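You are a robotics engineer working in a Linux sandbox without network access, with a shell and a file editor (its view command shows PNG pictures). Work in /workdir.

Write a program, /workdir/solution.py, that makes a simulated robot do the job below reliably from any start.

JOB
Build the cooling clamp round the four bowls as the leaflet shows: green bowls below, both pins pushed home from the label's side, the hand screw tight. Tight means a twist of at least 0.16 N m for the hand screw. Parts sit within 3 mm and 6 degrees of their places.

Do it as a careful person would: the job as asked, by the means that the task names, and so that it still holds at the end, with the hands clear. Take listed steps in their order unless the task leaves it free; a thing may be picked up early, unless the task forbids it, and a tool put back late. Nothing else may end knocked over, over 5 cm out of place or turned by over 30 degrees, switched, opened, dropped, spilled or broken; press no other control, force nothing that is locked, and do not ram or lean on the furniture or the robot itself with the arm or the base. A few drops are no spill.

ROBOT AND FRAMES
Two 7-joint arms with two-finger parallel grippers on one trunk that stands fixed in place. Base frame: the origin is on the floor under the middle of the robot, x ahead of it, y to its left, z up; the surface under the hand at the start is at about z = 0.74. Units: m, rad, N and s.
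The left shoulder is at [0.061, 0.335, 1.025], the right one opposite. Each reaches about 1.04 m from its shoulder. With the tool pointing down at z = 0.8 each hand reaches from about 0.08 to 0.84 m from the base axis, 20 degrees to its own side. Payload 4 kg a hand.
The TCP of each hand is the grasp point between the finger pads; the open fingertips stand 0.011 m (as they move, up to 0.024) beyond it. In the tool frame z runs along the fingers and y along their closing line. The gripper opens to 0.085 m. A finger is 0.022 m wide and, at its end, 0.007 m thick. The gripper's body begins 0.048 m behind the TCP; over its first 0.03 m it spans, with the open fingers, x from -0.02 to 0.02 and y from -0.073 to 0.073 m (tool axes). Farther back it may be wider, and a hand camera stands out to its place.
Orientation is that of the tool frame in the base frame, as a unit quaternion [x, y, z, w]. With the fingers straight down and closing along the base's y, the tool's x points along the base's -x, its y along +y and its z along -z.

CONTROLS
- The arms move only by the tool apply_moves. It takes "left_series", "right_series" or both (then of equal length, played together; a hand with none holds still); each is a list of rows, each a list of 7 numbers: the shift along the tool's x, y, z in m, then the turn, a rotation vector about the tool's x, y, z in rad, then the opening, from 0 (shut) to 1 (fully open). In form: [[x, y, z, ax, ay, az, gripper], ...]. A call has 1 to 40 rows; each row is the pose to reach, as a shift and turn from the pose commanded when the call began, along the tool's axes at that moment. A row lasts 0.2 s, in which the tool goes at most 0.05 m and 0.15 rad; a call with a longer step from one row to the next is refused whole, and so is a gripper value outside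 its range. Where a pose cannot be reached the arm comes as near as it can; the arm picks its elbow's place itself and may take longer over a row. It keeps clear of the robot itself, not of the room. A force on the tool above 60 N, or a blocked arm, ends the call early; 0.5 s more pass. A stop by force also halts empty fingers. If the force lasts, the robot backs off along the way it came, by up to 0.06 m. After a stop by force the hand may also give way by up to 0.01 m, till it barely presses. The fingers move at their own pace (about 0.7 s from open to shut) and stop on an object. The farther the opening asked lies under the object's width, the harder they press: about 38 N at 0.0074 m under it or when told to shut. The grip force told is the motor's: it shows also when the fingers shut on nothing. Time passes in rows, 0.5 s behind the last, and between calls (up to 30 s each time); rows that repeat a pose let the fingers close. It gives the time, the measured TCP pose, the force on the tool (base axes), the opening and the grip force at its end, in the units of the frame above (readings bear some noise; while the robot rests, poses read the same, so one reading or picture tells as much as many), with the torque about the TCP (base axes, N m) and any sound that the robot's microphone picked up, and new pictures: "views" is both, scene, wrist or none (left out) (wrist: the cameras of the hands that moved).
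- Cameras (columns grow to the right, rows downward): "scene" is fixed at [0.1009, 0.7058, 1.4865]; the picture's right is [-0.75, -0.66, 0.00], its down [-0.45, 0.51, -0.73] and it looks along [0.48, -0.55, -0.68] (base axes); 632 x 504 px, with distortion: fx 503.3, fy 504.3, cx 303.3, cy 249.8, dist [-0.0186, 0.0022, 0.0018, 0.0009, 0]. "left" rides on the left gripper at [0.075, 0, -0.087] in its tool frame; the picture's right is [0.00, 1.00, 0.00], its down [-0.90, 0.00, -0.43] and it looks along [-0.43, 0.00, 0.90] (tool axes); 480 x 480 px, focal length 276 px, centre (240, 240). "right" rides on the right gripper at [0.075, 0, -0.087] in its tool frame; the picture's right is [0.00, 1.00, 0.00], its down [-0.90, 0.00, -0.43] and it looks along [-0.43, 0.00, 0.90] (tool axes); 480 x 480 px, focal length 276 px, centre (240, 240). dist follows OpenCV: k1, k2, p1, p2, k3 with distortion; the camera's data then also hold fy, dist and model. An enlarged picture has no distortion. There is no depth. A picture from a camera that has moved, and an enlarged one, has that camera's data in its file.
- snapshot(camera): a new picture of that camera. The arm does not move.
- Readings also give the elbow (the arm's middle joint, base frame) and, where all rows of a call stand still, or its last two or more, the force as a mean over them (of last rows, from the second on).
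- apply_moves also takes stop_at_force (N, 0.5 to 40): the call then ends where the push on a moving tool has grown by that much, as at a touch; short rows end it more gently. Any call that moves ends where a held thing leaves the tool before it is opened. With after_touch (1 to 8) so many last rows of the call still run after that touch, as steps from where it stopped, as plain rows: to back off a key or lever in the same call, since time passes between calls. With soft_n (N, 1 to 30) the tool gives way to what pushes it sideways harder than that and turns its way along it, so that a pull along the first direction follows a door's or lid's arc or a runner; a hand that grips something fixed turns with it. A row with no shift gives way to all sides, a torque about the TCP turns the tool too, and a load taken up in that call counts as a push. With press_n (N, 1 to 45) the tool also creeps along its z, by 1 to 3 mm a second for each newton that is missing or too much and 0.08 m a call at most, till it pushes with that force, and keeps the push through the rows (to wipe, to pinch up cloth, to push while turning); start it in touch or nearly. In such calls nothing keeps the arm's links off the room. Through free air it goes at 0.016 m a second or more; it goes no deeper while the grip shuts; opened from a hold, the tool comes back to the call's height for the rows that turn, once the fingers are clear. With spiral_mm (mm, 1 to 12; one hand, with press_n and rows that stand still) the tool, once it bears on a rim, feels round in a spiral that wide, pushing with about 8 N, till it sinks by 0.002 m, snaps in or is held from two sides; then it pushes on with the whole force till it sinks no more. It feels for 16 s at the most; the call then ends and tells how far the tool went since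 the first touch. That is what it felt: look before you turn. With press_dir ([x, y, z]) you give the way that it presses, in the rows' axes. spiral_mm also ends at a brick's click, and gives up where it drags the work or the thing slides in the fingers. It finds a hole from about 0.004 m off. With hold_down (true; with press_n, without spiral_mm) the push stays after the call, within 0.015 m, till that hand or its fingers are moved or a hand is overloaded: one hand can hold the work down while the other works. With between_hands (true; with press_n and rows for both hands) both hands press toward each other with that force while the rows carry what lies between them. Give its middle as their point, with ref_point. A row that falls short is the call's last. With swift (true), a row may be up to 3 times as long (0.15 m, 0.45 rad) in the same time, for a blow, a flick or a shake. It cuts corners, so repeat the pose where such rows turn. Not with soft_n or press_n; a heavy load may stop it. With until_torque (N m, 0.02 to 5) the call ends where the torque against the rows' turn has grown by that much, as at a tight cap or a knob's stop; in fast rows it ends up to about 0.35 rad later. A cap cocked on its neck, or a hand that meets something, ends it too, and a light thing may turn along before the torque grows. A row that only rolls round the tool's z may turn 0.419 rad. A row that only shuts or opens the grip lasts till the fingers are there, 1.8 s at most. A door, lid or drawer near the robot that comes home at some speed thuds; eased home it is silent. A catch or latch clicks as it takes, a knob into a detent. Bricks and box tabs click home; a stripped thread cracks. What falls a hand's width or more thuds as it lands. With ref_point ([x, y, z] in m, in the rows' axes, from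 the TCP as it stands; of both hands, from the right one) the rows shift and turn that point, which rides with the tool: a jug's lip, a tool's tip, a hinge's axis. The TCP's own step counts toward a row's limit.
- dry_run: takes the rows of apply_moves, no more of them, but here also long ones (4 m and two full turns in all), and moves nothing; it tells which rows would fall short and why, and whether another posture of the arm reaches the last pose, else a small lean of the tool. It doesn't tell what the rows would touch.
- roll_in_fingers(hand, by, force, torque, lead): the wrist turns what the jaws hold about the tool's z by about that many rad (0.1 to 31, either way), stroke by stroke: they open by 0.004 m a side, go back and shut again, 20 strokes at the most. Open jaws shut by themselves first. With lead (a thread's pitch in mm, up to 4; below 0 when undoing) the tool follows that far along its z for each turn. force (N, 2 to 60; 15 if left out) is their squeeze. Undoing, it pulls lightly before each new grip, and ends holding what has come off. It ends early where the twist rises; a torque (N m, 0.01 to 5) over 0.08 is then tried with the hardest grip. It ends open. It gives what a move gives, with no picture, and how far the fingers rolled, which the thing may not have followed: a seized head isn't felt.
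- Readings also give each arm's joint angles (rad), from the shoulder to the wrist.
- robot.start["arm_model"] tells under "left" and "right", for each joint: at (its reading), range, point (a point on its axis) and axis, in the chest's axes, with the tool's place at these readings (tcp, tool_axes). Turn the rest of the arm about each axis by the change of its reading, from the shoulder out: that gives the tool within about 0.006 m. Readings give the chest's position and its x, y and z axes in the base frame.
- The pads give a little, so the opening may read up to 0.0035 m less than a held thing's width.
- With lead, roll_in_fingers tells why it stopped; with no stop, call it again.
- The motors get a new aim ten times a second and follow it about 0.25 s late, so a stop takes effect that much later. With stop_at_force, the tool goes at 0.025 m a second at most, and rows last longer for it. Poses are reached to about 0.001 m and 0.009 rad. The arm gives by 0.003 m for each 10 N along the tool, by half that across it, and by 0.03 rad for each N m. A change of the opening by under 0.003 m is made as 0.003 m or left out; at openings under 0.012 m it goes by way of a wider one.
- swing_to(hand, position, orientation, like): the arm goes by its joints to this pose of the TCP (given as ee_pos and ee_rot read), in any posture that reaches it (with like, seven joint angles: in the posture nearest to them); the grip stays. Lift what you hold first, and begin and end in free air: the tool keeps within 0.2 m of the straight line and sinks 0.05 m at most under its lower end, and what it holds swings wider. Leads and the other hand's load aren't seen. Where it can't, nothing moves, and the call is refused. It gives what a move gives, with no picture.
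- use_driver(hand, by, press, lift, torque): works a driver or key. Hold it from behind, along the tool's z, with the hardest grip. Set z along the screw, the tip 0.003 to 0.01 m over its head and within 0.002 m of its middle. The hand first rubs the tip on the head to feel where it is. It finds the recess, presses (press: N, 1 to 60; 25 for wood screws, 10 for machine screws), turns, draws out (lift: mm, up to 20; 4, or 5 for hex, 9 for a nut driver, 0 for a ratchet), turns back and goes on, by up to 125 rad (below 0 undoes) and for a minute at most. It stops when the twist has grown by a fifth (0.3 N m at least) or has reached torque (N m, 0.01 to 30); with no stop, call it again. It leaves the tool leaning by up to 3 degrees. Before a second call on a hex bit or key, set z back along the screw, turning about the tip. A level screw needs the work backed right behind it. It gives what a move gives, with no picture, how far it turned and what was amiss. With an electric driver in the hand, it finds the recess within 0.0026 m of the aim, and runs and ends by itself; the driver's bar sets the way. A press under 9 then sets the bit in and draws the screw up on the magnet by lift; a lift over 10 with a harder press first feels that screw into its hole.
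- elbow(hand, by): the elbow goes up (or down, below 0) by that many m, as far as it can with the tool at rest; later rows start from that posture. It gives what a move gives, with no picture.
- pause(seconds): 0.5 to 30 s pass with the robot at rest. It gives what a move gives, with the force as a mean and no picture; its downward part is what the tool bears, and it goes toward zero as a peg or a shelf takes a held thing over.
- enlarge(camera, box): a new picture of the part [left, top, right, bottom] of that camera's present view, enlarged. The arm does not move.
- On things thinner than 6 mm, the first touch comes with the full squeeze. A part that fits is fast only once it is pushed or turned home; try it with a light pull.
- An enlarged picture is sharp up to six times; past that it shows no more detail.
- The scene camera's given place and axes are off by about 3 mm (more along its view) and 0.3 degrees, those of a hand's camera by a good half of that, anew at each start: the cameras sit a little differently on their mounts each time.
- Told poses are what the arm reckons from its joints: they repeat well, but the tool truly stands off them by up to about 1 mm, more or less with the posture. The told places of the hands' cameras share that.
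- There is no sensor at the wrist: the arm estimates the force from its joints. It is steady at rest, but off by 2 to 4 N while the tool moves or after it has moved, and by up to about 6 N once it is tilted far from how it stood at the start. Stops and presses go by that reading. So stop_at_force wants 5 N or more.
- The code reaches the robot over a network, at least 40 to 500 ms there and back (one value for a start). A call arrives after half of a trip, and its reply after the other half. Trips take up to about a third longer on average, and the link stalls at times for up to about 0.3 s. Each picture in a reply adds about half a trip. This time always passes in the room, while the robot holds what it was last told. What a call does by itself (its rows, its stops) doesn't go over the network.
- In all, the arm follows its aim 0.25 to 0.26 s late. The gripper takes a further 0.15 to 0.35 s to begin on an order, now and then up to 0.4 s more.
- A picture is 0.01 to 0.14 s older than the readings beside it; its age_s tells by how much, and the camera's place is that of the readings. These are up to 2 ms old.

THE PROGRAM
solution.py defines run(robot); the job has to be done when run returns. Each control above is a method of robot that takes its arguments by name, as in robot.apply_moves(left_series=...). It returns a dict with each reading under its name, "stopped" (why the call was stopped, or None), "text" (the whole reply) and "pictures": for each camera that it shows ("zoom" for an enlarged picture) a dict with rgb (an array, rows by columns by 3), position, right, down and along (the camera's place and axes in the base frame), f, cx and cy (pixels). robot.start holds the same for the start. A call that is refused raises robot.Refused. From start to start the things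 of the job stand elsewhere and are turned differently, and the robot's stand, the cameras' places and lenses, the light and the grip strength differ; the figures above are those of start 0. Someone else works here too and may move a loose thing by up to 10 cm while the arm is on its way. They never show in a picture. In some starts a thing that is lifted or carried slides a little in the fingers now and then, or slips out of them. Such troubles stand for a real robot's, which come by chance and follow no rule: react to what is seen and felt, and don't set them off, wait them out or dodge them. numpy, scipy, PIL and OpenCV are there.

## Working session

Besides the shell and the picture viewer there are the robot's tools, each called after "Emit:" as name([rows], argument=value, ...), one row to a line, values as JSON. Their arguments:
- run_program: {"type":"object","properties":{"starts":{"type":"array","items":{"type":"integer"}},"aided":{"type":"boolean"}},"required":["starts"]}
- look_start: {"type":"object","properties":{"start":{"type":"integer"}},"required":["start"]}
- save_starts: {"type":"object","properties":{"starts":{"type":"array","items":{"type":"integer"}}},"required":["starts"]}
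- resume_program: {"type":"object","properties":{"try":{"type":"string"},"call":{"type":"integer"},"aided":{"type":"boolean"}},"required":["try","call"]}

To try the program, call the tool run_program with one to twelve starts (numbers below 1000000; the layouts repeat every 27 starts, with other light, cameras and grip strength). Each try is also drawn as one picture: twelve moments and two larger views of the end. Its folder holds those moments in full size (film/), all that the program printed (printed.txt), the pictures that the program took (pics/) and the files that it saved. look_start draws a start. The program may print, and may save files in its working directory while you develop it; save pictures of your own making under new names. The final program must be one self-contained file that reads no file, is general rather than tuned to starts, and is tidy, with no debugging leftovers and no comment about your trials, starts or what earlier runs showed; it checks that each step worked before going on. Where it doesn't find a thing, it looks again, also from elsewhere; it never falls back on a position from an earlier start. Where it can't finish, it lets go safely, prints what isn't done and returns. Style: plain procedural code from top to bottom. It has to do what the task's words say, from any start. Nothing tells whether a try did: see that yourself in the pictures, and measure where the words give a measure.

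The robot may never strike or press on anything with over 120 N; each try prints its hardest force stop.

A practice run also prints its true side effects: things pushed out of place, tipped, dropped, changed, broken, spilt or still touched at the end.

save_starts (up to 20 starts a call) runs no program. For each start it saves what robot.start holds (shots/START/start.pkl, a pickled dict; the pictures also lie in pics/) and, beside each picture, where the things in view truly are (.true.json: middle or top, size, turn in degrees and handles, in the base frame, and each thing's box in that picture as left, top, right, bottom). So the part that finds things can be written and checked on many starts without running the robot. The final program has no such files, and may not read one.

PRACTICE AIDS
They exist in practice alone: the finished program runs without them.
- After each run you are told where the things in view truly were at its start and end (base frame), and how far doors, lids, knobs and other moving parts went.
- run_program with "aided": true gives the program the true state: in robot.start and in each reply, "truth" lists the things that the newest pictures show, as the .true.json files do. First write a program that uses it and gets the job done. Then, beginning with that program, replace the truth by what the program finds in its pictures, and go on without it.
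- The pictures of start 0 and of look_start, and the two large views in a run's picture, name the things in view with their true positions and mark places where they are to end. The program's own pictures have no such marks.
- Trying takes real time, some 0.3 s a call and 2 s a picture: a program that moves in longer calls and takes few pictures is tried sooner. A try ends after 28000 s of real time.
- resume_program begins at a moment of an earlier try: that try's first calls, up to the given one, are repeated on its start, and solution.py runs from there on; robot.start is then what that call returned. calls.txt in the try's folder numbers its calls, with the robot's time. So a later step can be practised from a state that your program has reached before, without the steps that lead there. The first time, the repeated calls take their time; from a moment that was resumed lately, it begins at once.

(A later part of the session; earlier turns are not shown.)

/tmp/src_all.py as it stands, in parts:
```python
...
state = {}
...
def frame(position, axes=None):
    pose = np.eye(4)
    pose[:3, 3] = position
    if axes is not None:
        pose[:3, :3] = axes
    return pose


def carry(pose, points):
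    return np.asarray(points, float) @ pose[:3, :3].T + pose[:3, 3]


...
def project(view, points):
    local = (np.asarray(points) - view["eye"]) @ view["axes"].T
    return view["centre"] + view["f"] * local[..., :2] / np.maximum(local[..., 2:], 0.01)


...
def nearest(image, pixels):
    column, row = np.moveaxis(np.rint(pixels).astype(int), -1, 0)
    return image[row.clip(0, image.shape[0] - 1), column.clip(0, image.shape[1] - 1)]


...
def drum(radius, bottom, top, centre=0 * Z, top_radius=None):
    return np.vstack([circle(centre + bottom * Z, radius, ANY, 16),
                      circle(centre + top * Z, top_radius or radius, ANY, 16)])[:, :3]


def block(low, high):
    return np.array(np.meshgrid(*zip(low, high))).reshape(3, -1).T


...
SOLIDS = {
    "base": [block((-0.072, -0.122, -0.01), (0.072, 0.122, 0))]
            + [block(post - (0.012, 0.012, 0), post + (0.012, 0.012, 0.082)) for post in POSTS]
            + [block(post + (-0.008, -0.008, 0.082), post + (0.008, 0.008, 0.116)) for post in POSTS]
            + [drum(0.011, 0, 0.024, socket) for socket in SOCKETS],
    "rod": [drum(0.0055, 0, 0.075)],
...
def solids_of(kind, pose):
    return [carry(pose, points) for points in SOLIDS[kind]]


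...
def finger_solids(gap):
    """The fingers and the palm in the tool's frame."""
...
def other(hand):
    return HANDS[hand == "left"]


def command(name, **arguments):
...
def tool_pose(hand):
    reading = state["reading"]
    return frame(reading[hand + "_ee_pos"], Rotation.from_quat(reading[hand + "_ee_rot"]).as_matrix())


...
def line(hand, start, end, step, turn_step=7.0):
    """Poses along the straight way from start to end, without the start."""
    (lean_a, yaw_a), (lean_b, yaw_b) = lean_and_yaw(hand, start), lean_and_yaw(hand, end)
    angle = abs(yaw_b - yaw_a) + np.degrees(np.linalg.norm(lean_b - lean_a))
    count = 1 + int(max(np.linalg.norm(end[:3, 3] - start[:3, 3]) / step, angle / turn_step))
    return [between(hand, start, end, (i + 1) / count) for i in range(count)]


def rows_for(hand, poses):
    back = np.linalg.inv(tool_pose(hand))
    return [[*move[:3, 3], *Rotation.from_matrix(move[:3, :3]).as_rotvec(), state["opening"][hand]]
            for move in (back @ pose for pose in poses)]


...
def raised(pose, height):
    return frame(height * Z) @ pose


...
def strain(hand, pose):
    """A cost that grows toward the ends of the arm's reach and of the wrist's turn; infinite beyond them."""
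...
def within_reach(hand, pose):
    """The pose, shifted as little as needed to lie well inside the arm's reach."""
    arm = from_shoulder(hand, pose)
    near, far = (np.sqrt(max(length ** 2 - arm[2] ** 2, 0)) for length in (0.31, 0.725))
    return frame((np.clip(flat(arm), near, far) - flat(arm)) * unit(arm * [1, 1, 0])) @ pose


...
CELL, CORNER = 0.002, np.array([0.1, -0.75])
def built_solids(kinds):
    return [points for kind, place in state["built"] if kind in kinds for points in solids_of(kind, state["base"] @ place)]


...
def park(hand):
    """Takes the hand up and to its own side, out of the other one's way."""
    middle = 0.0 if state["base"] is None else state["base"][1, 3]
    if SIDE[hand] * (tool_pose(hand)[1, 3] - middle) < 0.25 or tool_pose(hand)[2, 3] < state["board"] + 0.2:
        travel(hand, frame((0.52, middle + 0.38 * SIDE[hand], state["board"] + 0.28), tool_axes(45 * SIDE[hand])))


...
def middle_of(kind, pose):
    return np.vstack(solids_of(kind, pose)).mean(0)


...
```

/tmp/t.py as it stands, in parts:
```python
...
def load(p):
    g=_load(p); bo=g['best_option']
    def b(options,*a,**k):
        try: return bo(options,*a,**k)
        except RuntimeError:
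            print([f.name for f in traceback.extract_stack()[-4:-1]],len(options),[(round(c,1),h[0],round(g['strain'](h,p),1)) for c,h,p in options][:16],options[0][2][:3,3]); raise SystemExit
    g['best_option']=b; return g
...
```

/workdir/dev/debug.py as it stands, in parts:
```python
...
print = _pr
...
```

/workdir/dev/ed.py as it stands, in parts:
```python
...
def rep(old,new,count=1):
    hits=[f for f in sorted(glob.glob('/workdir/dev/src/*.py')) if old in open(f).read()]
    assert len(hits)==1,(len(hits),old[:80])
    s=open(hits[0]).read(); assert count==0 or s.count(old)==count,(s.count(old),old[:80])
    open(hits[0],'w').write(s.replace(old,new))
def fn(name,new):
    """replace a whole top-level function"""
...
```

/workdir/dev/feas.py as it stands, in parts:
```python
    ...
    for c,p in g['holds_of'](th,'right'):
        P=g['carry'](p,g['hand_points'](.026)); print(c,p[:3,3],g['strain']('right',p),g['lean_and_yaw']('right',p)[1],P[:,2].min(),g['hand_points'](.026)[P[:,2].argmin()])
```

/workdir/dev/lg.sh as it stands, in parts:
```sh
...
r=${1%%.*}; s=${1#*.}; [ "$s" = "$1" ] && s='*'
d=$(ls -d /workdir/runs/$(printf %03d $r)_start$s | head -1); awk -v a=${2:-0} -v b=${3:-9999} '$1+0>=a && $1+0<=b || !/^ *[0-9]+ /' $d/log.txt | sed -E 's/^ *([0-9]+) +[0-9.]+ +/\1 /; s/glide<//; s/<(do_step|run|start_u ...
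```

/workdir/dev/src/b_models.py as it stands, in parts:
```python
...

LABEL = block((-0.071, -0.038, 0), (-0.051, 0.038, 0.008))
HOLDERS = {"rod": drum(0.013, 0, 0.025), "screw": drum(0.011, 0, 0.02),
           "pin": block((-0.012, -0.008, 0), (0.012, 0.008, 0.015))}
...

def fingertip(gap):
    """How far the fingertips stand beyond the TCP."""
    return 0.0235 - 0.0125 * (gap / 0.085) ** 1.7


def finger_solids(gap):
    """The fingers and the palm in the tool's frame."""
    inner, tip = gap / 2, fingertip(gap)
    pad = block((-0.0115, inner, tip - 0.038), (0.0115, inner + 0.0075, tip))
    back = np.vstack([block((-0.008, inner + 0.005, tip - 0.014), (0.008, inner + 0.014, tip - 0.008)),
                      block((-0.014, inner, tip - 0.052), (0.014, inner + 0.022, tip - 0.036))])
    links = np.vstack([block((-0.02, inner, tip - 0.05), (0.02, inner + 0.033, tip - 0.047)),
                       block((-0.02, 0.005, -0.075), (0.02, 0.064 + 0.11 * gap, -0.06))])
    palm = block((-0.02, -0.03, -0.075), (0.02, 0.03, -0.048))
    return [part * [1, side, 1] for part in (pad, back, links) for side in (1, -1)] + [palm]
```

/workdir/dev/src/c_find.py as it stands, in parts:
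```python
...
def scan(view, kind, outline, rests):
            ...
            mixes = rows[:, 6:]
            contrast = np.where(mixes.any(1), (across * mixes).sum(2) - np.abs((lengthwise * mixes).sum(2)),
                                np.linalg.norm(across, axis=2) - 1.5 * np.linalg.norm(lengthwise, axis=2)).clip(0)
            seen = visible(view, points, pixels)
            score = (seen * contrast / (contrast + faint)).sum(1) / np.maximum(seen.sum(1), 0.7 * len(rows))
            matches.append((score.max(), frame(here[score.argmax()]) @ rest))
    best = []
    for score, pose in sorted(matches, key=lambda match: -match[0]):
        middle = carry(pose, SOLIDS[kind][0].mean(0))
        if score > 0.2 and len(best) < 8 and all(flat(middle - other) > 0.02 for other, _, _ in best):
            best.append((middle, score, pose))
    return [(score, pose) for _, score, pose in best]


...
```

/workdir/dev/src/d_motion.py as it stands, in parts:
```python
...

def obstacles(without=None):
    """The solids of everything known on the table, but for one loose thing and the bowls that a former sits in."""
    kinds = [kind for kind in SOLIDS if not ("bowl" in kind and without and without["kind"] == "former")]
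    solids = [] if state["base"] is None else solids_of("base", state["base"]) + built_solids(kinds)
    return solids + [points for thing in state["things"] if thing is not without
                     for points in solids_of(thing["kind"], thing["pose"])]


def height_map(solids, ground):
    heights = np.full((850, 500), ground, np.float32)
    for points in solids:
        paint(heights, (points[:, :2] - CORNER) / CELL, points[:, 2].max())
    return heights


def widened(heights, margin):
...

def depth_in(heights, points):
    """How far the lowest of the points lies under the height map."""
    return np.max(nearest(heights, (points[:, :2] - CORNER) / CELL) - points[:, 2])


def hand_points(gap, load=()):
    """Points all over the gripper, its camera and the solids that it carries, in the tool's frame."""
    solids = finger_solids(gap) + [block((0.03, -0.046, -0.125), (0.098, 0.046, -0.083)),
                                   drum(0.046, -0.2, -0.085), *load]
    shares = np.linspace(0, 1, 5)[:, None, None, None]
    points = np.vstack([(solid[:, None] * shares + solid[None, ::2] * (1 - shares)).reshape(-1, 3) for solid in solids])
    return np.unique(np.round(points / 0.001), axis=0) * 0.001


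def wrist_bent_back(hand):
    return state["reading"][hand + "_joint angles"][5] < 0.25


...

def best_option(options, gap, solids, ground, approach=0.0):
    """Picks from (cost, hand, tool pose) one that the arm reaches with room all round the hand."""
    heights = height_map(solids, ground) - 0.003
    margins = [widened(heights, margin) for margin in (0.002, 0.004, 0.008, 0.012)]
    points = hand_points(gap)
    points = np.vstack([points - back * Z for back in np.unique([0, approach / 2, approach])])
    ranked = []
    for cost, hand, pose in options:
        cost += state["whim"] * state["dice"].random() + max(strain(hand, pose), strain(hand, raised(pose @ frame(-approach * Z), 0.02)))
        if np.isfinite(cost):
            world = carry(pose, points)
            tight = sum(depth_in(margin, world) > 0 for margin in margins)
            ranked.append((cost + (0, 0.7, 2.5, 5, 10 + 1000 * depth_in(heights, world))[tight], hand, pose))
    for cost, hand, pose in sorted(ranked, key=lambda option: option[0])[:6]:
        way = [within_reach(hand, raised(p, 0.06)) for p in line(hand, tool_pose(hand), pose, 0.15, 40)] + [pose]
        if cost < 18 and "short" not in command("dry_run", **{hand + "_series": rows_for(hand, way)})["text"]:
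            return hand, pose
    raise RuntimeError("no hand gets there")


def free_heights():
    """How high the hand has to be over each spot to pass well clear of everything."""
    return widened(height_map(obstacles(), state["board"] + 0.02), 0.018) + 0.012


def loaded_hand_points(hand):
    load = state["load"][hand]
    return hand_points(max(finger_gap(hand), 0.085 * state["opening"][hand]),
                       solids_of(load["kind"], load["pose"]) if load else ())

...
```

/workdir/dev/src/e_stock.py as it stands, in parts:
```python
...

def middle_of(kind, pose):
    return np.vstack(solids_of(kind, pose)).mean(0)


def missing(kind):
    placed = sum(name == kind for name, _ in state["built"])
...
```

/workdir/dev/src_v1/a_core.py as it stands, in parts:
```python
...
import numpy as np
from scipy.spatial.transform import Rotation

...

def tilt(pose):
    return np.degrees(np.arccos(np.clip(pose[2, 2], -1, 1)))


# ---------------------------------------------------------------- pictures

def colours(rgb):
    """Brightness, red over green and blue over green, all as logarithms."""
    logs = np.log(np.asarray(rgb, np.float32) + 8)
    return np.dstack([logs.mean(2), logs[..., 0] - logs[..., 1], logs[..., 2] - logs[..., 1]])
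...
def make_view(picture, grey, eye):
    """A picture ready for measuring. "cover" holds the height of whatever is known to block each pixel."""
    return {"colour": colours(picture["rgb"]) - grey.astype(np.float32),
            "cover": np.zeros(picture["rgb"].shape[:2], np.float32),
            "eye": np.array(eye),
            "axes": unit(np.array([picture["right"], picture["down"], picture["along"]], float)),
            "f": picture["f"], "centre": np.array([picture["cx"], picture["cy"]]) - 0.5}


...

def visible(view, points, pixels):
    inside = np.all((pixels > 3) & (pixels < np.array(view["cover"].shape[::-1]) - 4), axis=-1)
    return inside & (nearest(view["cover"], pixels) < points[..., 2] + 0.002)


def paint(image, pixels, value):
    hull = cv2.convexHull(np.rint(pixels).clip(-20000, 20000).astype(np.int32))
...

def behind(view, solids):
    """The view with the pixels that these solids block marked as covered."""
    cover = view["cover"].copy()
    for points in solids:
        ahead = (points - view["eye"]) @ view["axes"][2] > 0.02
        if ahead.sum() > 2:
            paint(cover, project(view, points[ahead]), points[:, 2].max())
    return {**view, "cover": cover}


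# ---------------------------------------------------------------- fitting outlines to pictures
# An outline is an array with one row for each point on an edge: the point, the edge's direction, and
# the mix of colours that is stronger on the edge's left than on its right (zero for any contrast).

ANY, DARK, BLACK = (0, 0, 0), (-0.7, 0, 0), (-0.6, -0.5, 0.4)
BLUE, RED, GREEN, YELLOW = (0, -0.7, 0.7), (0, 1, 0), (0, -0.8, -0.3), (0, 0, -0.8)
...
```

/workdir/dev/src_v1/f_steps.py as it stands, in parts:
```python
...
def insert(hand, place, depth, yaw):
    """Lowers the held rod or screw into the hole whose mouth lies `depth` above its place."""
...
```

```bash
cd /workdir; for s in 9 13 14; do f=runs/020_start$s/log.txt; n=$(grep -n "screw does not show" $f | head -1 | cut -d: -f1); echo "-- $s"; sed -n "$((n-3)),$((n))p" $f | sed -E 's/^ *([0-9]+) +[0-9.]+ +/\1 /; s/glide<//; s/<(do_step|run|build_in|put_pin)//g; s/fit_base<//' | cut -c1-150; done; grep -h "fit screw measure<inspect" runs/020_start*/log.txt | cut -c30-190; grep -B3 -A3 "refused" runs/020_start10/log.txt | cut -c1-200
```

```text
-- 9
1001 R travel<go_to_see 19 [568.6 25.2 947.6] yaw -75 F [1.8 -1.5 0.5] gap 85.2/0 J[0.7 0.8 0.4 1.0 -0.5 1.4 1.5] !! ['stops so far: 1']
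1002 fit base update_base<inspect v [395] sup 0.97 moved [0.4 0.1 -0.2] 0.0deg tilt 0.0 err [0.4 -0.0 -0.0] truth [555 80 815] y-73 t0
1003 fit screw measure<inspect v [396] sup 0.25 moved [-1.3 1.5 -0.6] 1.8deg tilt 0.0 err [-1.0 2.5 -0.6] truth [555 79 866] y117 t0
1003 PRINT Trying again: the screw does not show at its place.
-- 13
1048 R travel<go_to_see 20 [577.0 -21.3 947.3] yaw -75 F [-0.7 -1.9 1.1] gap 85.1/0 J[0.0 0.9 -0.9 1.1 0.5 1.3 1.0] !! ['stops so far: 1']
1049 fit base update_base<inspect v [366] sup 0.90 moved [0.8 -0.1 0.2] 0.0deg tilt 0.0 err [1.6 1.0 -0.5] truth [560 34 815] y-69 t0
1050 fit screw measure<inspect v [367] sup 0.43 moved [0.8 0.2 -0.2] 13.7deg tilt 0.0 err [2.4 1.2 -0.7] truth [560 34 866] y120 t0
1050 PRINT Trying again: the screw does not show at its place.
-- 14
932 R travel<go_to_see 19 [585.5 -63.3 946.6] yaw -75 F [0.2 2.4 -2.1] gap 85.1/0 J[0.1 0.8 -0.6 1.1 0.2 1.3 1.3] !! ['stops so far: 3']
933 fit base update_base<inspect v [322] sup 0.96 moved [0.1 0.9 -0.3] 0.0deg tilt 0.0 err [-0.4 0.5 -0.0] truth [571 -8 815] y-71 t0
934 fit screw measure<inspect v [323] sup 0.36 moved [0.6 0.6 -0.8] 9.6deg tilt 0.0 err [0.2 1.1 -0.8] truth [571 -8 866] y119 t0
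934 PRINT Trying again: the screw does not show at its place.
re<inspect<build_in<do_step v [213] sup 1.00 moved [-0.3 0.5 -1.1] 14.1deg tilt 0.1 err [0.4 -0.0 -1.2] truth [561 84 866] y117 t0
re<inspect<tighten_screw<run v [216] sup 1.00 moved [0.4 -0.6 -1.2] 13.1deg tilt 0.1 err [0.0 -0.2 -1.1] truth [562 83 857] y118 t0
re<inspect<build_in<do_step v [298] sup 0.24 moved [3.1 1.5 -0.2] 4.1deg tilt 0.0 err [2.3 -0.0 -0.6] truth [568 90 866] y115 t0
ure<inspect<tighten_screw<run v [470] sup 0.21 moved [-0.3 -2.4 0.4] 1.1deg tilt 0.0 err [-1.6 -1.9 0.2] truth [568 89 857] y117 t0
ure<inspect<build_in<do_step v [367] sup 0.43 moved [0.8 0.2 -0.2] 13.7deg tilt 0.0 err [2.4 1.2 -0.7] truth [560 34 866] y120 t0
ure<inspect<tighten_screw<run v [376] sup 0.36 moved [0.7 -0.6 -0.6] 9.2deg tilt 0.0 err [0.4 -2.0 -0.4] truth [560 35 857] y122 t0
re<inspect<build_in<do_step v [323] sup 0.36 moved [0.6 0.6 -0.8] 9.6deg tilt 0.0 err [0.2 1.1 -0.8] truth [571 -8 866] y119 t0
re<inspect<tighten_screw<run v [332] sup 0.90 moved [-0.2 0.2 -1.2] 17.3deg tilt 0.1 err [-0.6 -1.0 -0.9] truth [571 -8 857] y121 t0
re<inspect<build_in<do_step v [273] sup 0.97 moved [0.3 0.1 -1.3] 14.4deg tilt 0.1 err [0.0 0.2 -1.3] truth [555 133 866] y115 t0
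re<inspect<tighten_screw<run v [276] sup 1.00 moved [0.3 -0.9 -1.2] 10.9deg tilt 0.1 err [-0.5 0.2 -1.2] truth [556 132 857] y118 t0
re<inspect<build_in<do_step v [401] sup 1.00 moved [-0.2 -0.7 -1.3] 4.9deg tilt 0.0 err [0.3 0.0 -0.7] truth [549 82 866] y120 t0
re<inspect<tighten_screw<run v [404] sup 1.00 moved [-0.2 -0.5 -1.0] 2.9deg tilt 0.0 err [-0.6 0.5 -0.3] truth [550 81 857] y122 t0
re<inspect<build_in<do_step v [294] sup 0.92 moved [0.6 0.1 -1.2] 5.3deg tilt 0.0 err [-0.3 0.2 -1.8] truth [558 80 866] y122 t0
re<inspect<tighten_screw<run v [297] sup 0.96 moved [0.2 -0.4 -1.3] 3.5deg tilt 0.0 err [0.4 -0.4 -1.9] truth [557 80 857] y124 t0
ure<inspect<build_in<do_step v [404] sup 1.00 moved [-0.7 0.1 -1.3] 3.0deg tilt 0.0 err [-0.6 0.5 -1.0] truth [556 184 866] y126 t0
ure<inspect<build_in<do_step v [396] sup 0.25 moved [-1.3 1.5 -0.6] 1.8deg tilt 0.0 err [-1.0 2.5 -0.6] truth [555 79 866] y117 t0
ure<inspect<tighten_screw<run v [406] sup 1.00 moved [-0.1 0.7 -1.2] 15.9deg tilt 0.2 err [0.0 0.2 -1.1] truth [555 80 857] y121 t0
283  406.3 L glide<travel<hover 25 [485.2 274.6 880.7] yaw 120 F [1.3 2.5 -0.2] gap 7.2/26 J[0.2 0.4 -0.3 2.3 -1.7 -0.5 2.4] 
284  409.9 L glide<travel<hover 18 [522.4 28.7 919.1] yaw 159 F [0.0 2.6 1.6] gap 7.2/27 J[0.8 1.0 -0.3 1.0 -2.3 -1.8 2.4] !! ['left hand out of reach, approached as far as the arm can: row 15 (row 15
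285  411.4 L glide<untangle<travel 4 [521.9 29.5 1021.9] yaw 159 F [0.7 1.1 0.8] gap 7.2/27 J[0.8 0.9 -0.3 0.8 -2.3 -1.9 2.5] 
286  411.4 PRINT Trying again: the robot refused a move (it found no way there; nothing moved).
287  411.4 dry ['left hand would fall short: row 2, 3 (row 2: the arm would meet the other arm; short by 0.08 m and 0.0 rad; another posture of the arm reaches the last pose)']
289  416.8 L glide<travel<hover 21 [483.9 72.2 881.3] yaw 99 F [0.2 1.8 1.7] gap 7.2/27 J[0.7 0.6 -0.4 2.1 -1.5 -0.9 2.1] 
290  416.8    fit base fit_base<update_base<hover<put_bowl v [112] sup 0.91 moved [0.5 -0.4 0.1] 0.0deg tilt 0.0 err [1.2 1.4 0.1] truth [545 80 815] y-90 t0
```

```bash
cd /workdir; grep -h " dry " runs/020_start*/log.txt | sed -E 's/^ *[0-9]+ +[0-9.]+ dry //; s/[0-9.]+/N/g; s/(N, )+N/N/' | sort | uniq -c | sort -rn | head -12 | cut -c1-250; echo; grep -h '!!' runs/020_start*/log.txt | sed -E 's/^ *[0-9]+ +[0-9.]+ [LR] (glide<)?([a-z_]+).*!!/\2/; s/[0-9.]+/N/g; s/(N, )+N/N/; s/(left|right)/H/g; s/, .stops so far: N.//' | cut -c1-200 | sort | uniq -c | sort -rn | grep -v "stops so far: N'\]$" | head -24; grep -h "roll_in\|tighten_screw<run 0" runs/020_start5/log.txt | cut -c1-400 | tail -3
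```

```text
     75 ['left hand would fall short: row N (row N: joint N at its end (N is at the shoulder); short by N m and N rad; another posture of the arm reaches the last pose)']
      9 ['left hand would fall short: row N (row N: joint N, N at its end (N is at the shoulder); short by N m and N rad; another posture of the arm reaches the last pose)']
      5 ['left hand would fall short: row N (row N: the arm would meet the other arm; short by N m and N rad; no clear posture reaches the last pose from here; it does with the tool turned by [-N, -N] rad about the base axes)']
      4 ['right hand would fall short: row N (row N: joint N, N at its end (N is at the shoulder); short by N m and N rad; another posture of the arm reaches the last pose)']
      4 ['right hand would fall short: row N (row N: joint N at its end (N is at the shoulder); short by N m and N rad; another posture of the arm reaches the last pose)']
      1 ['right hand would fall short: row N (row N: the arm would meet the other arm; short by N m and N rad; no clear posture reaches the last pose from here; it does with the tool turned by [N, N, N] rad about the base axes)']
      1 ['right hand would fall short: row N (row N: the arm would meet the other arm; short by N m and N rad; no clear posture reaches the last pose from here; it does with the tool turned by [-N, -N, N] rad about the base axes)']
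      1 ['left hand would fall short: row N (row N: the arm would meet the other arm; short by N m and N rad; another posture of the arm reaches the last pose)']

     26 settle ['stops so far: N, the hardest at N N']
     25 travel ['stops so far: N, the hardest at N N']
     20 release_clamp ['stops so far: N, the hardest at N N']
     19 lower ["stopped in row N (H hand): the force on the tool changed by as much as was asked; the commanded pose now lies on the row's line, as far along as the tool got"]
     15 release_clamp ['stops so far: N', 'stopped in row N (H hand): the arm was blocked; the commanded pose is now the measured one']
     14 relax ['stops so far: N, the hardest at N N']
     12 tighten_screw ['stops so far: N', 'fingers rolled: N', 'strokes: N']
     11 set_gap ['stops so far: N, the hardest at N N']
     10 push_pin ['stops so far: N', "stopped in row N (H hand): the force on the tool changed by as much as was asked; the commanded pose now lies on the row's line, as far along as the tool got"]
      9 push_pin ["stopped in row N (H hand): the force on the tool changed by as much as was asked; the commanded pose now lies on the row's line, as far along as the tool got"]
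      7 hold_clamp ['stops so far: N, the hardest at N N']
      6 tighten_screw ['stops so far: N', 'fingers rolled: N', 'strokes: N', 'stopped: the twist at the wrist rose to the torque asked for']
      6 lower ['stops so far: N', "stopped in row N (H hand): the force on the tool changed by as much as was asked; the commanded pose now lies on the row's line, as far along as the tool got"]
      6 fetch ['stops so far: N, the hardest at N N']
      4 tighten_screw ['fingers rolled: N', 'strokes: N']
      3 set_gap ['heard: thud']
      3 push_pin ['stops so far: N, the hardest at N N', "stopped in row N (H hand): the force on the tool changed by as much as was asked; the commanded pose now lies on the row's line, as far along as the t
      2 tighten_screw ['fingers rolled: N', 'strokes: N', 'stopped: the twist at the wrist rose to the torque asked for']
      2 release_clamp ['stops so far: N, the hardest at N N', 'stopped in row N (H hand): the arm was blocked; the commanded pose is now the measured one']
      2 lift ['stops so far: N, the hardest at N N']
      2 let_go ['stops so far: N, the hardest at N N']
      2 fetch ['stops so far: N', "stopped in row N (H hand): the force on the tool changed by as much as was asked; the commanded pose now lies on the row's line, as far along as the tool got"]
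      2 feel_for_hole ['the H tool went since the first touch: [N, -N]', 'stopped in row N (H hand): it sank and bears again, or is held from two sides; the commanded pose is now the measured one']
      2 feel_for_hole ['the H tool went since the first touch: [N, -N, -N]', 'stopped in row N (H hand): it sank and bears again, or is held from two sides; the commanded pose is now the measured one']
```

```bash
cd /workdir; for f in runs/020_start*/log.txt; do awk -v f=$f '/===== pin 1/{exit} / dry /{n++; if(n<=2) print substr(f,15,3), $1, step, substr($0,index($0,"would fall"),110)} /===== [rbfyh]/{if($4!="result")step=$4" "$5}' $f; done; grep -h " dry " runs/020_start*/log.txt | grep -o "joint [0-9, ]* at" | sort | uniq -c; python3 - <<'E'
import pickle,numpy as np
s=pickle.load(open('/workdir/shots/0/start.pkl','rb')); m=s['arm_model']['left']; print({k:np.round(v,2).tolist() for k,v in m.items() if k=='range'})
for i in (0,1,5,9,20,33): 
    s=pickle.load(open(f'/workdir/shots/{i}/start.pkl','rb')); print(np.round(s['pictures']['scene']['position'],2), np.round(s['chest position'],3))
E
grep -h untangle runs/020_start*/log.txt | grep -c " 0 \["
```

```text
10/ 36 rod 1 would fall short: row 6, 7, 8 (row 6: joint 7 at its end (1 is at the shoulder); short by 0.009 m and 1.501 ra
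10/ 169 bowl 1 would fall short: row 2, 3 (row 2: joint 7 at its end (1 is at the shoulder); short by 0.005 m and 0.035 rad; 
11/ 176 bowl 1 would fall short: row 3 (row 3: joint 6, 7 at its end (1 is at the shoulder); short by 0.04 m and 0.017 rad; a
11/ 177 bowl 1 would fall short: row 2, 3 (row 2: joint 7 at its end (1 is at the shoulder); short by 0.064 m and 0.489 rad; 
12/ 191 bowl 2 would fall short: row 3 (row 3: joint 6, 7 at its end (1 is at the shoulder); short by 0.04 m and 0.017 rad; a
12/ 192 bowl 2 would fall short: row 2, 3 (row 2: joint 7 at its end (1 is at the shoulder); short by 0.065 m and 0.506 rad; 
13/ 176 bowl 2 would fall short: row 6, 7 (row 6: joint 7 at its end (1 is at the shoulder); short by 0.003 m and 2.025 rad; 
17/ 174 bowl 2 would fall short: row 6, 7 (row 6: joint 7 at its end (1 is at the shoulder); short by 0.003 m and 2.164 rad; 
17/ 202 bowl 2 would fall short: row 2, 3 (row 2: joint 6, 7 at its end (1 is at the shoulder); short by 0.009 m and 0.07 rad
3/l 265 bowl 4 would fall short: row 2, 3 (row 2: joint 6, 7 at its end (1 is at the shoulder); short by 0.018 m and 0.122 ra
3/l 266 bowl 4 would fall short: row 2, 3, 4 (row 2: joint 7 at its end (1 is at the shoulder); short by 0.026 m and 0.209 ra
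6/l 93 rod 3 would fall short: row 6, 7, 8 (row 6: joint 7 at its end (1 is at the shoulder); short by 0.018 m and 1.728 ra
6/l 199 bowl 2 would fall short: row 2, 3 (row 2: joint 6, 7 at its end (1 is at the shoulder); short by 0.003 m and 0.017 ra
7/l 259 bowl 1 would fall short: row 2, 3 (row 2: joint 7 at its end (1 is at the shoulder); short by 0.003 m and 0.017 rad; 
7/l 260 bowl 1 would fall short: row 2, 3 (row 2: joint 7 at its end (1 is at the shoulder); short by 0.062 m and 0.489 rad; 
8/l 270 bowl 4 would fall short: row 2, 3 (row 2: joint 6, 7 at its end (1 is at the shoulder); short by 0.018 m and 0.14 rad
8/l 271 bowl 4 would fall short: row 2, 3, 4 (row 2: joint 7 at its end (1 is at the shoulder); short by 0.026 m and 0.209 ra
9/l 195 bowl 2 would fall short: row 3 (row 3: joint 6, 7 at its end (1 is at the shoulder); short by 0.048 m and 0.017 rad; 
9/l 196 bowl 2 would fall short: row 2, 3, 4 (row 2: joint 7 at its end (1 is at the shoulder); short by 0.019 m and 0.157 ra
     24 joint 6, 7 at
     68 joint 7 at
{'range': [[-3.05, 3.05], [-2.2, 2.2], [-3.05, 3.05], [0.03, 2.53], [-3.05, 3.05], [-2.04, 2.04], [-3.05, 3.05]]}
[0.1  0.71 1.49] [-0.     0.     1.025]
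[0.19 0.78 1.56] [-0.    -0.     1.025]
[ 0.03 -0.87  2.16] [-0.     0.     1.025]
[0.19 1.06 1.76] [ 0.    -0.     1.025]
[0.08 0.84 1.42] [ 0.    -0.     1.025]
[0.22 0.84 1.95] [ 0.    -0.     1.025]
42
```

```bash
cd /workdir; python3 - <<'E'
import json,glob
seen={}
for i in range(27):
    T=json.load(open(f'/workdir/shots/{i}/pics/000_scene.true.json'))['things']
    b=[t for t in T if t['name']=='clamp base']
    if not b: continue
    for t in T:
        if not any(k in t['name'] for k in('bowl','rod','pin','yoke','former','screw','base')):
            c=[round(t['centre'][0]-b[0]['centre'][0],2),round(t['centre'][1]-b[0]['centre'][1],2),t['centre'][2]]
            seen.setdefault((t['name'],tuple(c),tuple(t['size']),t['yaw']),[]).append(i)
for k,v in sorted(seen.items()):
    if abs(k[1][1])<0.8: print(k,len(v))
E
python3 -c "
from PIL import Image
Image.open('/workdir/start0/pics/000_scene.png').save('/tmp/a.png')"
```

```text
('clamp parts board', (0.07, 0.0, 0.759), (0.9, 0.33, 0.038), -90.0) 27
('cooling clamp leaflet', (0.34, 0.0, 0.873), (0.42, 0.193, 0.265), -90.0) 6
('cooling clamp leaflet', (0.35, -0.01, 0.873), (0.42, 0.193, 0.265), -90.0) 2
('cooling clamp leaflet', (0.35, -0.0, 0.873), (0.42, 0.193, 0.265), -91.0) 1
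('cooling clamp leaflet', (0.35, 0.09, 0.873), (0.42, 0.193, 0.265), -89.0) 1
```

View /tmp/a.png

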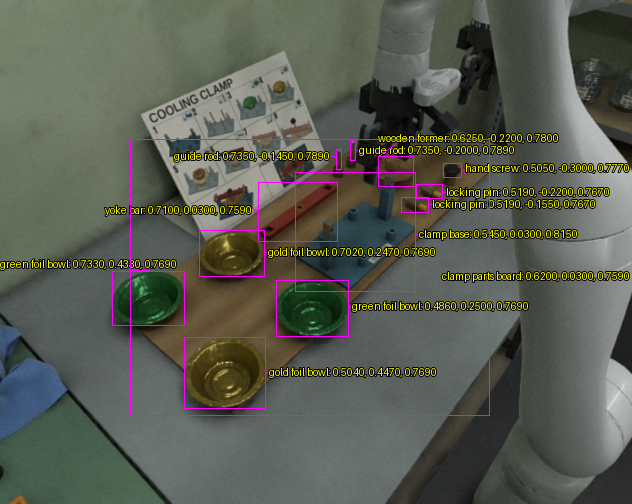

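```bash
cd /workdir; cp -r dev/src dev/src_v2; cat dev/ed.py; cat dev/mock.py | head -80
```

```text
import glob
def rep(old,new,count=1):
    hits=[f for f in sorted(glob.glob('/workdir/dev/src/*.py')) if old in open(f).read()]
    assert len(hits)==1,(len(hits),old[:80])
    s=open(hits[0]).read(); assert count==0 or s.count(old)==count,(s.count(old),old[:80])
    open(hits[0],'w').write(s.replace(old,new))
def fn(name,new):
    """replace a whole top-level function"""
    import re
    hits=[f for f in sorted(glob.glob('/workdir/dev/src/*.py')) if re.search(r'^def '+name+r'\(',open(f).read(),re.M)]
    assert len(hits)==1,(name,hits)
    s=open(hits[0]).read(); a=re.search(r'^def '+name+r'\(',s,re.M).start()
    m=re.search(r'\n\n\n(?=\S)',s[a:]); b=a+m.start() if m else len(s.rstrip('\n'))
    new=new.strip('\n')
    open(hits[0],'w').write(s[:a]+new+s[b:] if new else (s[:a]+s[b+3:] if m else s[:a].rstrip('\n')+'\n'))
"""kinematic mock: exercises the code paths without the simulator"""
import sys; sys.path.insert(0,'/workdir/dev')
from lib import *
import collections
def go(s,pslip,verbose=False):
    g=load(None); R=g['Rotation']; frame,turn,X,Y,Z=[g[k] for k in('frame','turn','X','Y','Z')]; st=g['state']; rng=np.random.default_rng(s)
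    S=pickle.load(open(f'/workdir/shots/{s}/start.pkl','rb'))
    T={}
    for h in('scene','left','right'):
        for t in json.load(open(f'/workdir/shots/{s}/pics/000_{h}.true.json'))['things']: T[(t['name'],tuple(t['centre']))]=t
    y0=[t['centre'][1] for t in T.values() if t['name']=='clamp base'][0]
    W=[['rod',frame((.735,y0-.175-.055*i,.752))] for i in range(4)]+[['pin',frame((.503,y0-.185-.065*i,.767),turn(Y,-90))] for i in range(2)]
    W+=[['screw',frame((.505,y0-.33,.798))],['former',frame((.625,y0-.25,.808))],['yoke',frame((.71,y0,.766))]]
    W+=[[t['name'].replace('foil ',''),frame(np.add(t['centre'],(0,0,.0155)))] for t in T.values() if 'bowl' in t['name']]
    base=frame((.545,y0,.762)); mid=g['middle_of']
    class Rb:
        class Refused(Exception): pass
        start=S
        def __init__(s): s.P={h:frame(S[h+'_ee_pos'],R.from_quat(S[h+'_ee_rot']).as_matrix()) for h in('left','right')}; s.gap={'left':.085,'right':.085}; s.held={}; s.n=collections.Counter(); s.t=0
        def rep(s,**k):
            r={'stopped':None,'text':'',**k}
            for h,P in s.P.items(): r.update({h+'_ee_pos':P[:3,3].tolist(),h+'_ee_rot':R.from_matrix(P[:3,:3]).as_quat(),h+'_finger_gap':s.gap[h],h+'_ft_force':[0,0,0],h+'_joint angles':[0,0,0,0,0,1.4+2*(P[2,2]>-.72)*-1,0]})
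            return r
        def apply_moves(s,**a):
            s.n['move']+=1
            for h in s.P:
                rows=a.get(h+'_series')
                if not rows: continue
                assert len(rows)<=40; A=np.array(rows); s.t+=.2*len(rows)+.6; d=np.diff(np.vstack([np.zeros(7),A]),axis=0); assert np.linalg.norm(d[:,:3],axis=1).max()<.05
                q=R.from_rotvec(np.vstack([np.zeros(3),A[:,3:6]])); assert (q[:-1].inv()*q[1:]).magnitude().max()<.15
                s.P[h]=s.P[h]@frame(A[-1,:3],R.from_rotvec(A[-1,3:6]).as_matrix()); want=A[-1,6]*.085
                if h in s.held:
                    w,rel=s.held[h]; w[1]=s.P[h]@rel
                    if w[0]=='former' and abs(w[1][0,3]-.545)<.01: w[1][2,3]=max(w[1][2,3],.836)
                    if w[0]=='pin' and g['in_post'](w[1]): w[1][0,3]=min(w[1][0,3],.529)
                    if want>s.gap[h]: del s.held[h]; s.gap[h]=want
                    elif len(rows)>8 and 'stop_at_force' not in a and rng.random()<pslip:
                        del s.held[h]; s.gap[h]=0; p=w[1][:3,3]*[1,1,0]+[*rng.normal(0,.03,2),0]; f=.752
                        if abs(p[0]-.545)<.12 and abs(p[1]-y0)<.15: p[0]=.545+.15*rng.choice([-1,1])
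                        z,ax={'rod':(.005,turn(Y,-90)),'pin':(.0065,turn(Y,-86)),'screw':(.022,turn(Y,-63)),'former':(.056,np.eye(3)),'yoke':(.014,np.eye(3))}.get(w[0],(.0325,np.eye(3)))
                        w[1]=frame(p+(f+z)*Z,turn(Z,rng.uniform(0,360))@ax)
                        if verbose: print('  drop',w[0],w[1][:3,3])
                elif want==0 and s.gap[h]>0.02:
                    tip=g['carry'](s.P[h],.015*Z); w=min(W,key=lambda w:min(np.linalg.norm(np.vstack(g['solids_of'](w[0],w[1]))-tip,axis=1))+.3*np.linalg.norm(mid(*w)-tip))
                    L=st['load'][g['other'](h)]
                    s.gap[h]=.032 if L else np.mean(g['GAPS'][w[0]][1:])
                    if not L: s.held[h]=(w,np.linalg.inv(s.P[h])@w[1])
                elif want>0: s.gap[h]=want
            return s.rep()
        def dry_run(s,**a): s.n['dry']+=1; return s.rep()
        def swing_to(s,hand,position,orientation,like):
            s.P[hand]=frame(position,R.from_quat(orientation).as_matrix()); s.n['swing']+=1; return s.rep()
        def roll_in_fingers(s,**a):
            [w for w in W if w[0]=='screw'][0][1]=base@frame(.116*Z); return s.rep(stopped='torque asked for')
        def pic(s,h):
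            s.n['pic']+=1; c=st['camera'][h]; A=c['axes']@s.P[h][:3,:3].T
            return {**S['pictures'][h],'right':A[0],'down':A[1],'along':A[2]}
        def snapshot(s,camera): return s.rep(pictures={camera:s.pic(camera)})
        def enlarge(s,camera,box): return s.rep(pictures={'zoom':s.pic(camera)})
    def fit_part(views,kind,pose,ways,outline=None):
        if kind=='base': return base,1.
        assert np.isfinite(ways).all()
        c=[w for w in W if w[0]==kind]; w=min(c,key=lambda w:np.linalg.norm(mid(*w)-mid(kind,pose))-(w[1][2,3]*('bowl' in kind)))
        d=mid(*w)-mid(kind,pose); P=w[1].copy()
        if 'bowl' in kind and g['flat'](P[:3,3]-base[:3,3])<.01 and not st['load']['left']: P[2,3]=pose[2,3]
        return P,1.*(g['flat'](d)<.02)
    def scan(view,kind,outline,rests):
        if kind=='base': return [(1,base)]
        g['_scan'](view,kind,outline,rests[:1])
        return [(1,w[1]) for w in W if w[0]==kind and (abs(w[1][2,2]-rests[0][2,2])<.2) and g['in_sight'](view,{'pose':w[1],'outline':outline})>.8]
    g['_scan']=g['scan']; g['fit_part']=fit_part; g['scan']=scan
    r=Rb(); out=[]; g['print']=lambda *a: (out.append(' '.join(map(str,a))), verbose and print(*a))
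    g['run'](r); print(s,dict(r.n),'t%.0f'%r.t,[o[:60] for o in out if 'slipped' not in o][:6],'slips',sum('slipped' in o for o in out))
if __name__=='__main__':
    for s in sys.argv[2:]: go(int(s),float(sys.argv[1]),len(sys.argv)==3)
```

```bash
cd /workdir; cat > /tmp/e1.py <<'E'
import sys; sys.path.insert(0,'/workdir/dev')
from ed import *
rep("from scipy.spatial.transform import Rotation","from scipy.spatial import ConvexHull\nfrom scipy.spatial.transform import Rotation")
rep('''"cover" holds the height of whatever is known to block each pixel.''','''"cover" holds 1 / depth of whatever is known to block each pixel.''')
fn('tilt','''
def tilt(pose):
    return np.degrees(np.arccos(np.clip(pose[2, 2], -1, 1)))


def faces_of(solid):
    """The planes round a solid, which is the hull of its points, as rows of an outward normal and an offset."""
    return np.unique(ConvexHull(solid).equations.round(6), axis=0)
''')
fn('visible','''
def visible(view, points, pixels):
    inside = np.all((pixels > 3) & (pixels < np.array(view["cover"].shape[::-1]) - 4), axis=-1)
    depth = (points - view["eye"]) @ view["axes"][2]
    return inside & (depth > 0.01) & (nearest(view["cover"], pixels) * (depth - 0.003) < 1)
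''')
fn('paint','''
def pixels_inside(shape, corners):
    """The rows and columns of the pixels within the hull of the corners."""
    hull = cv2.convexHull(np.rint(corners).clip(-20000, 20000).astype(np.int32))
    return np.nonzero(cv2.fillConvexPoly(np.zeros(shape, np.uint8), hull, 1))
''')
fn('behind','''
def behind(view, solids):
    """The view with these solids added to its cover."""
    cover = view["cover"].copy()
    for solid in solids:
        local = (solid - view["eye"]) @ view["axes"].T
        if np.sum(local[:, 2] > 0.02) > 2:
            rows, columns = pixels_inside(cover.shape, project(view, solid[local[:, 2] > 0.02]))
            rays = np.c_[(np.c_[columns, rows] - view["centre"]) / view["f"], np.ones(len(rows))]
            faces = faces_of(local)
            fronts = faces[faces[:, 3] > 0]
            nearness = (rays @ (fronts[:, :3] / -fronts[:, 3:]).T).min(1, initial=50)
            cover[rows, columns] = np.maximum(cover[rows, columns], nearness)
    return {**view, "cover": cover}
''')
rep('''LABEL = block((-0.071, -0.038, 0), (-0.051, 0.038, 0.008))
''','''# The board, and the room behind it that is left to the leaflet, as they lie round the base at first.
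SURROUNDINGS = [block((-0.09, -0.45, -0.03), (0.24, 0.45, -0.01))] + [
    block((0.247 + 0.045 * i, -0.24, -0.03), (0.44, 0.24, 0.063 + 0.09 * i)) for i in range(3)]
''')
rep('''    return [part * [1, side, 1] for part in (pad, back, links) for side in (1, -1)] + [palm]
''','''    return [part * [1, side, 1] for part in (pad, back, links) for side in (1, -1)] + [palm]


def hand_solids(gap):
    """The gripper with its camera and the wrist."""
    return finger_solids(gap) + [block((0.03, -0.046, -0.125), (0.098, 0.046, -0.083)), drum(0.046, -0.2, -0.085)]
''')
rep("middle = carry(pose, SOLIDS[kind][0].mean(0))","middle = middle_of(kind, pose)")
fn('middle_of','')
rep('''def fingertip(gap):''','''def middle_of(kind, pose):
    return np.vstack(solids_of(kind, pose)).mean(0)


def fingertip(gap):''')

# ---- keeping clear
fn('obstacles','''
def obstacles(without=None):
    """The solids of everything known on the table, but for one loose thing and the bowls that a former sits in."""
    if state["base"] is None:
        return []
    kinds = [kind for kind in SOLIDS if not ("bowl" in kind and without and without["kind"] == "former")]
    loose = [solid for thing in state["things"] if thing is not without
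             for solid in solids_of(thing["kind"], thing["pose"])]
    return state["surroundings"] + solids_of("base", state["base"]) + built_solids(kinds) + loose


def behind_obstacles(view, without=None):
    """The view with the obstacles in its cover, other than the flat ones that parts may lie on."""
    return behind(view, [solid for solid in obstacles(without) if solid[:, 2].max() > state["board"] + 0.012])
''')
fn('height_map','''
def clearance(walls, points):
    """How far the points stay from the walls, up to 0.012 m; below zero where they enter one."""
    least = 0.012
    for low, high, faces in walls:
        near = points[np.all((points > low - 0.012) & (points < high + 0.012), axis=1)]
        least = (near @ faces[:, :3].T + faces[:, 3]).max(1).min(initial=least)
    return least
''')
fn('widened','')
fn('depth_in','''
def depth_in(heights, points):
    """How far the lowest of the points lies under the height map."""
    return np.max(nearest(heights, (points[:, :2] - CORNER) / CELL) - points[:, 2])
''')
fn('hand_points','''
def hand_points(gap, load=()):
    """Points all over the hand and the solids that it carries, in the tool's frame."""
    shares = np.linspace(0, 1, 5)[:, None, None, None]
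    points = np.vstack([(solid[:, None] * shares + solid[None, ::2] * (1 - shares)).reshape(-1, 3)
                        for solid in hand_solids(gap) + list(load)])
    return np.unique(np.round(points / 0.001), axis=0) * 0.001
''')
rep('[5] < 0.25','[5] < 0')
fn('best_option','''
def best_option(options, gap, solids, approach=0.0, rise=0.06):
    """Picks from (cost, hand, tool pose) one that the arm reaches with room all round the hand.

    The hand also needs room to come along its fingers by `approach`, and to go straight up by `rise`.
    Heights count four times, as a few millimetres are room enough over a top.
    """
    table = block((0, -1, 0), (1.2, 1, state["board"] - 0.012))
    solids = [(solid - 0.003 * Z) * [1, 1, 4] for solid in solids + [table]]
    walls = [(solid.min(0), solid.max(0), faces_of(solid)) for solid in solids]
    top = max(solid[:, 2].max() for solid in solids) + 0.012
    points, shares = hand_points(gap), np.linspace(0, 1, 4)[:, None]
    ranked = []
    for cost, hand, pose in options:
        cost += max(strain(hand, pose), strain(hand, raised(pose @ frame(-approach * Z), 0.02)))
        if np.isfinite(cost):
            shifts = np.unique(np.vstack([-approach * shares * pose[:3, 2], rise * shares * Z]), axis=0)
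            swept = (carry(pose, points) + shifts[:, None]).reshape(-1, 3) * [1, 1, 4]
            room = clearance(walls, swept[swept[:, 2] < top])
            cost += np.interp(room, (-0.002, 0.002, 0.004, 0.008, 0.012), (12, 7, 4, 1.2, 0))
            if room > -0.002:
                ranked.append((cost + state["whim"] * state["dice"].random(), hand, pose))
    for _, hand, pose in sorted(ranked, key=lambda option: option[0])[:8]:
        if not state["load"][other(hand)]:
            park(other(hand))
        way = [within_reach(hand, raised(p, 0.06)) for p in line(hand, tool_pose(hand), pose, 0.15, 40)] + [pose]
        if "short" not in command("dry_run", **{hand + "_series": rows_for(hand, way)})["text"]:
            return hand, pose
    raise RuntimeError("no hand gets there")
''')
fn('free_heights','''
def free_heights():
    """A map of how high the hand has to be over each spot to pass well clear of everything."""
    heights = np.full((850, 500), state["board"] + 0.02, np.float32)
    for solid in obstacles():
        spots = pixels_inside(heights.shape, (solid[:, :2] - CORNER) / CELL)
        heights[spots] = np.maximum(heights[spots], solid[:, 2].max())
    return cv2.dilate(heights, cv2.getStructuringElement(cv2.MORPH_ELLIPSE, (19, 19))) + 0.012
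''')
E
python3 /tmp/e1.py && grep -n "behind(view, obstacles\|LABEL\|paint(" dev/src/*.py
```

```text
dev/src/e_stock.py:78:    views = [behind(view, obstacles(thing)) for view in views]
dev/src/e_stock.py:105:            cost += 6 * (1 - in_sight(behind(view, obstacles(thing)), thing))
dev/src/e_stock.py:129:        if in_sight(behind(view, obstacles(thing)), thing) > 0.8 and not measure([view], thing, 0.003, keep=False) \
dev/src/e_stock.py:136:            known = behind(view, obstacles() + [carry(state["base"], LABEL)])
```

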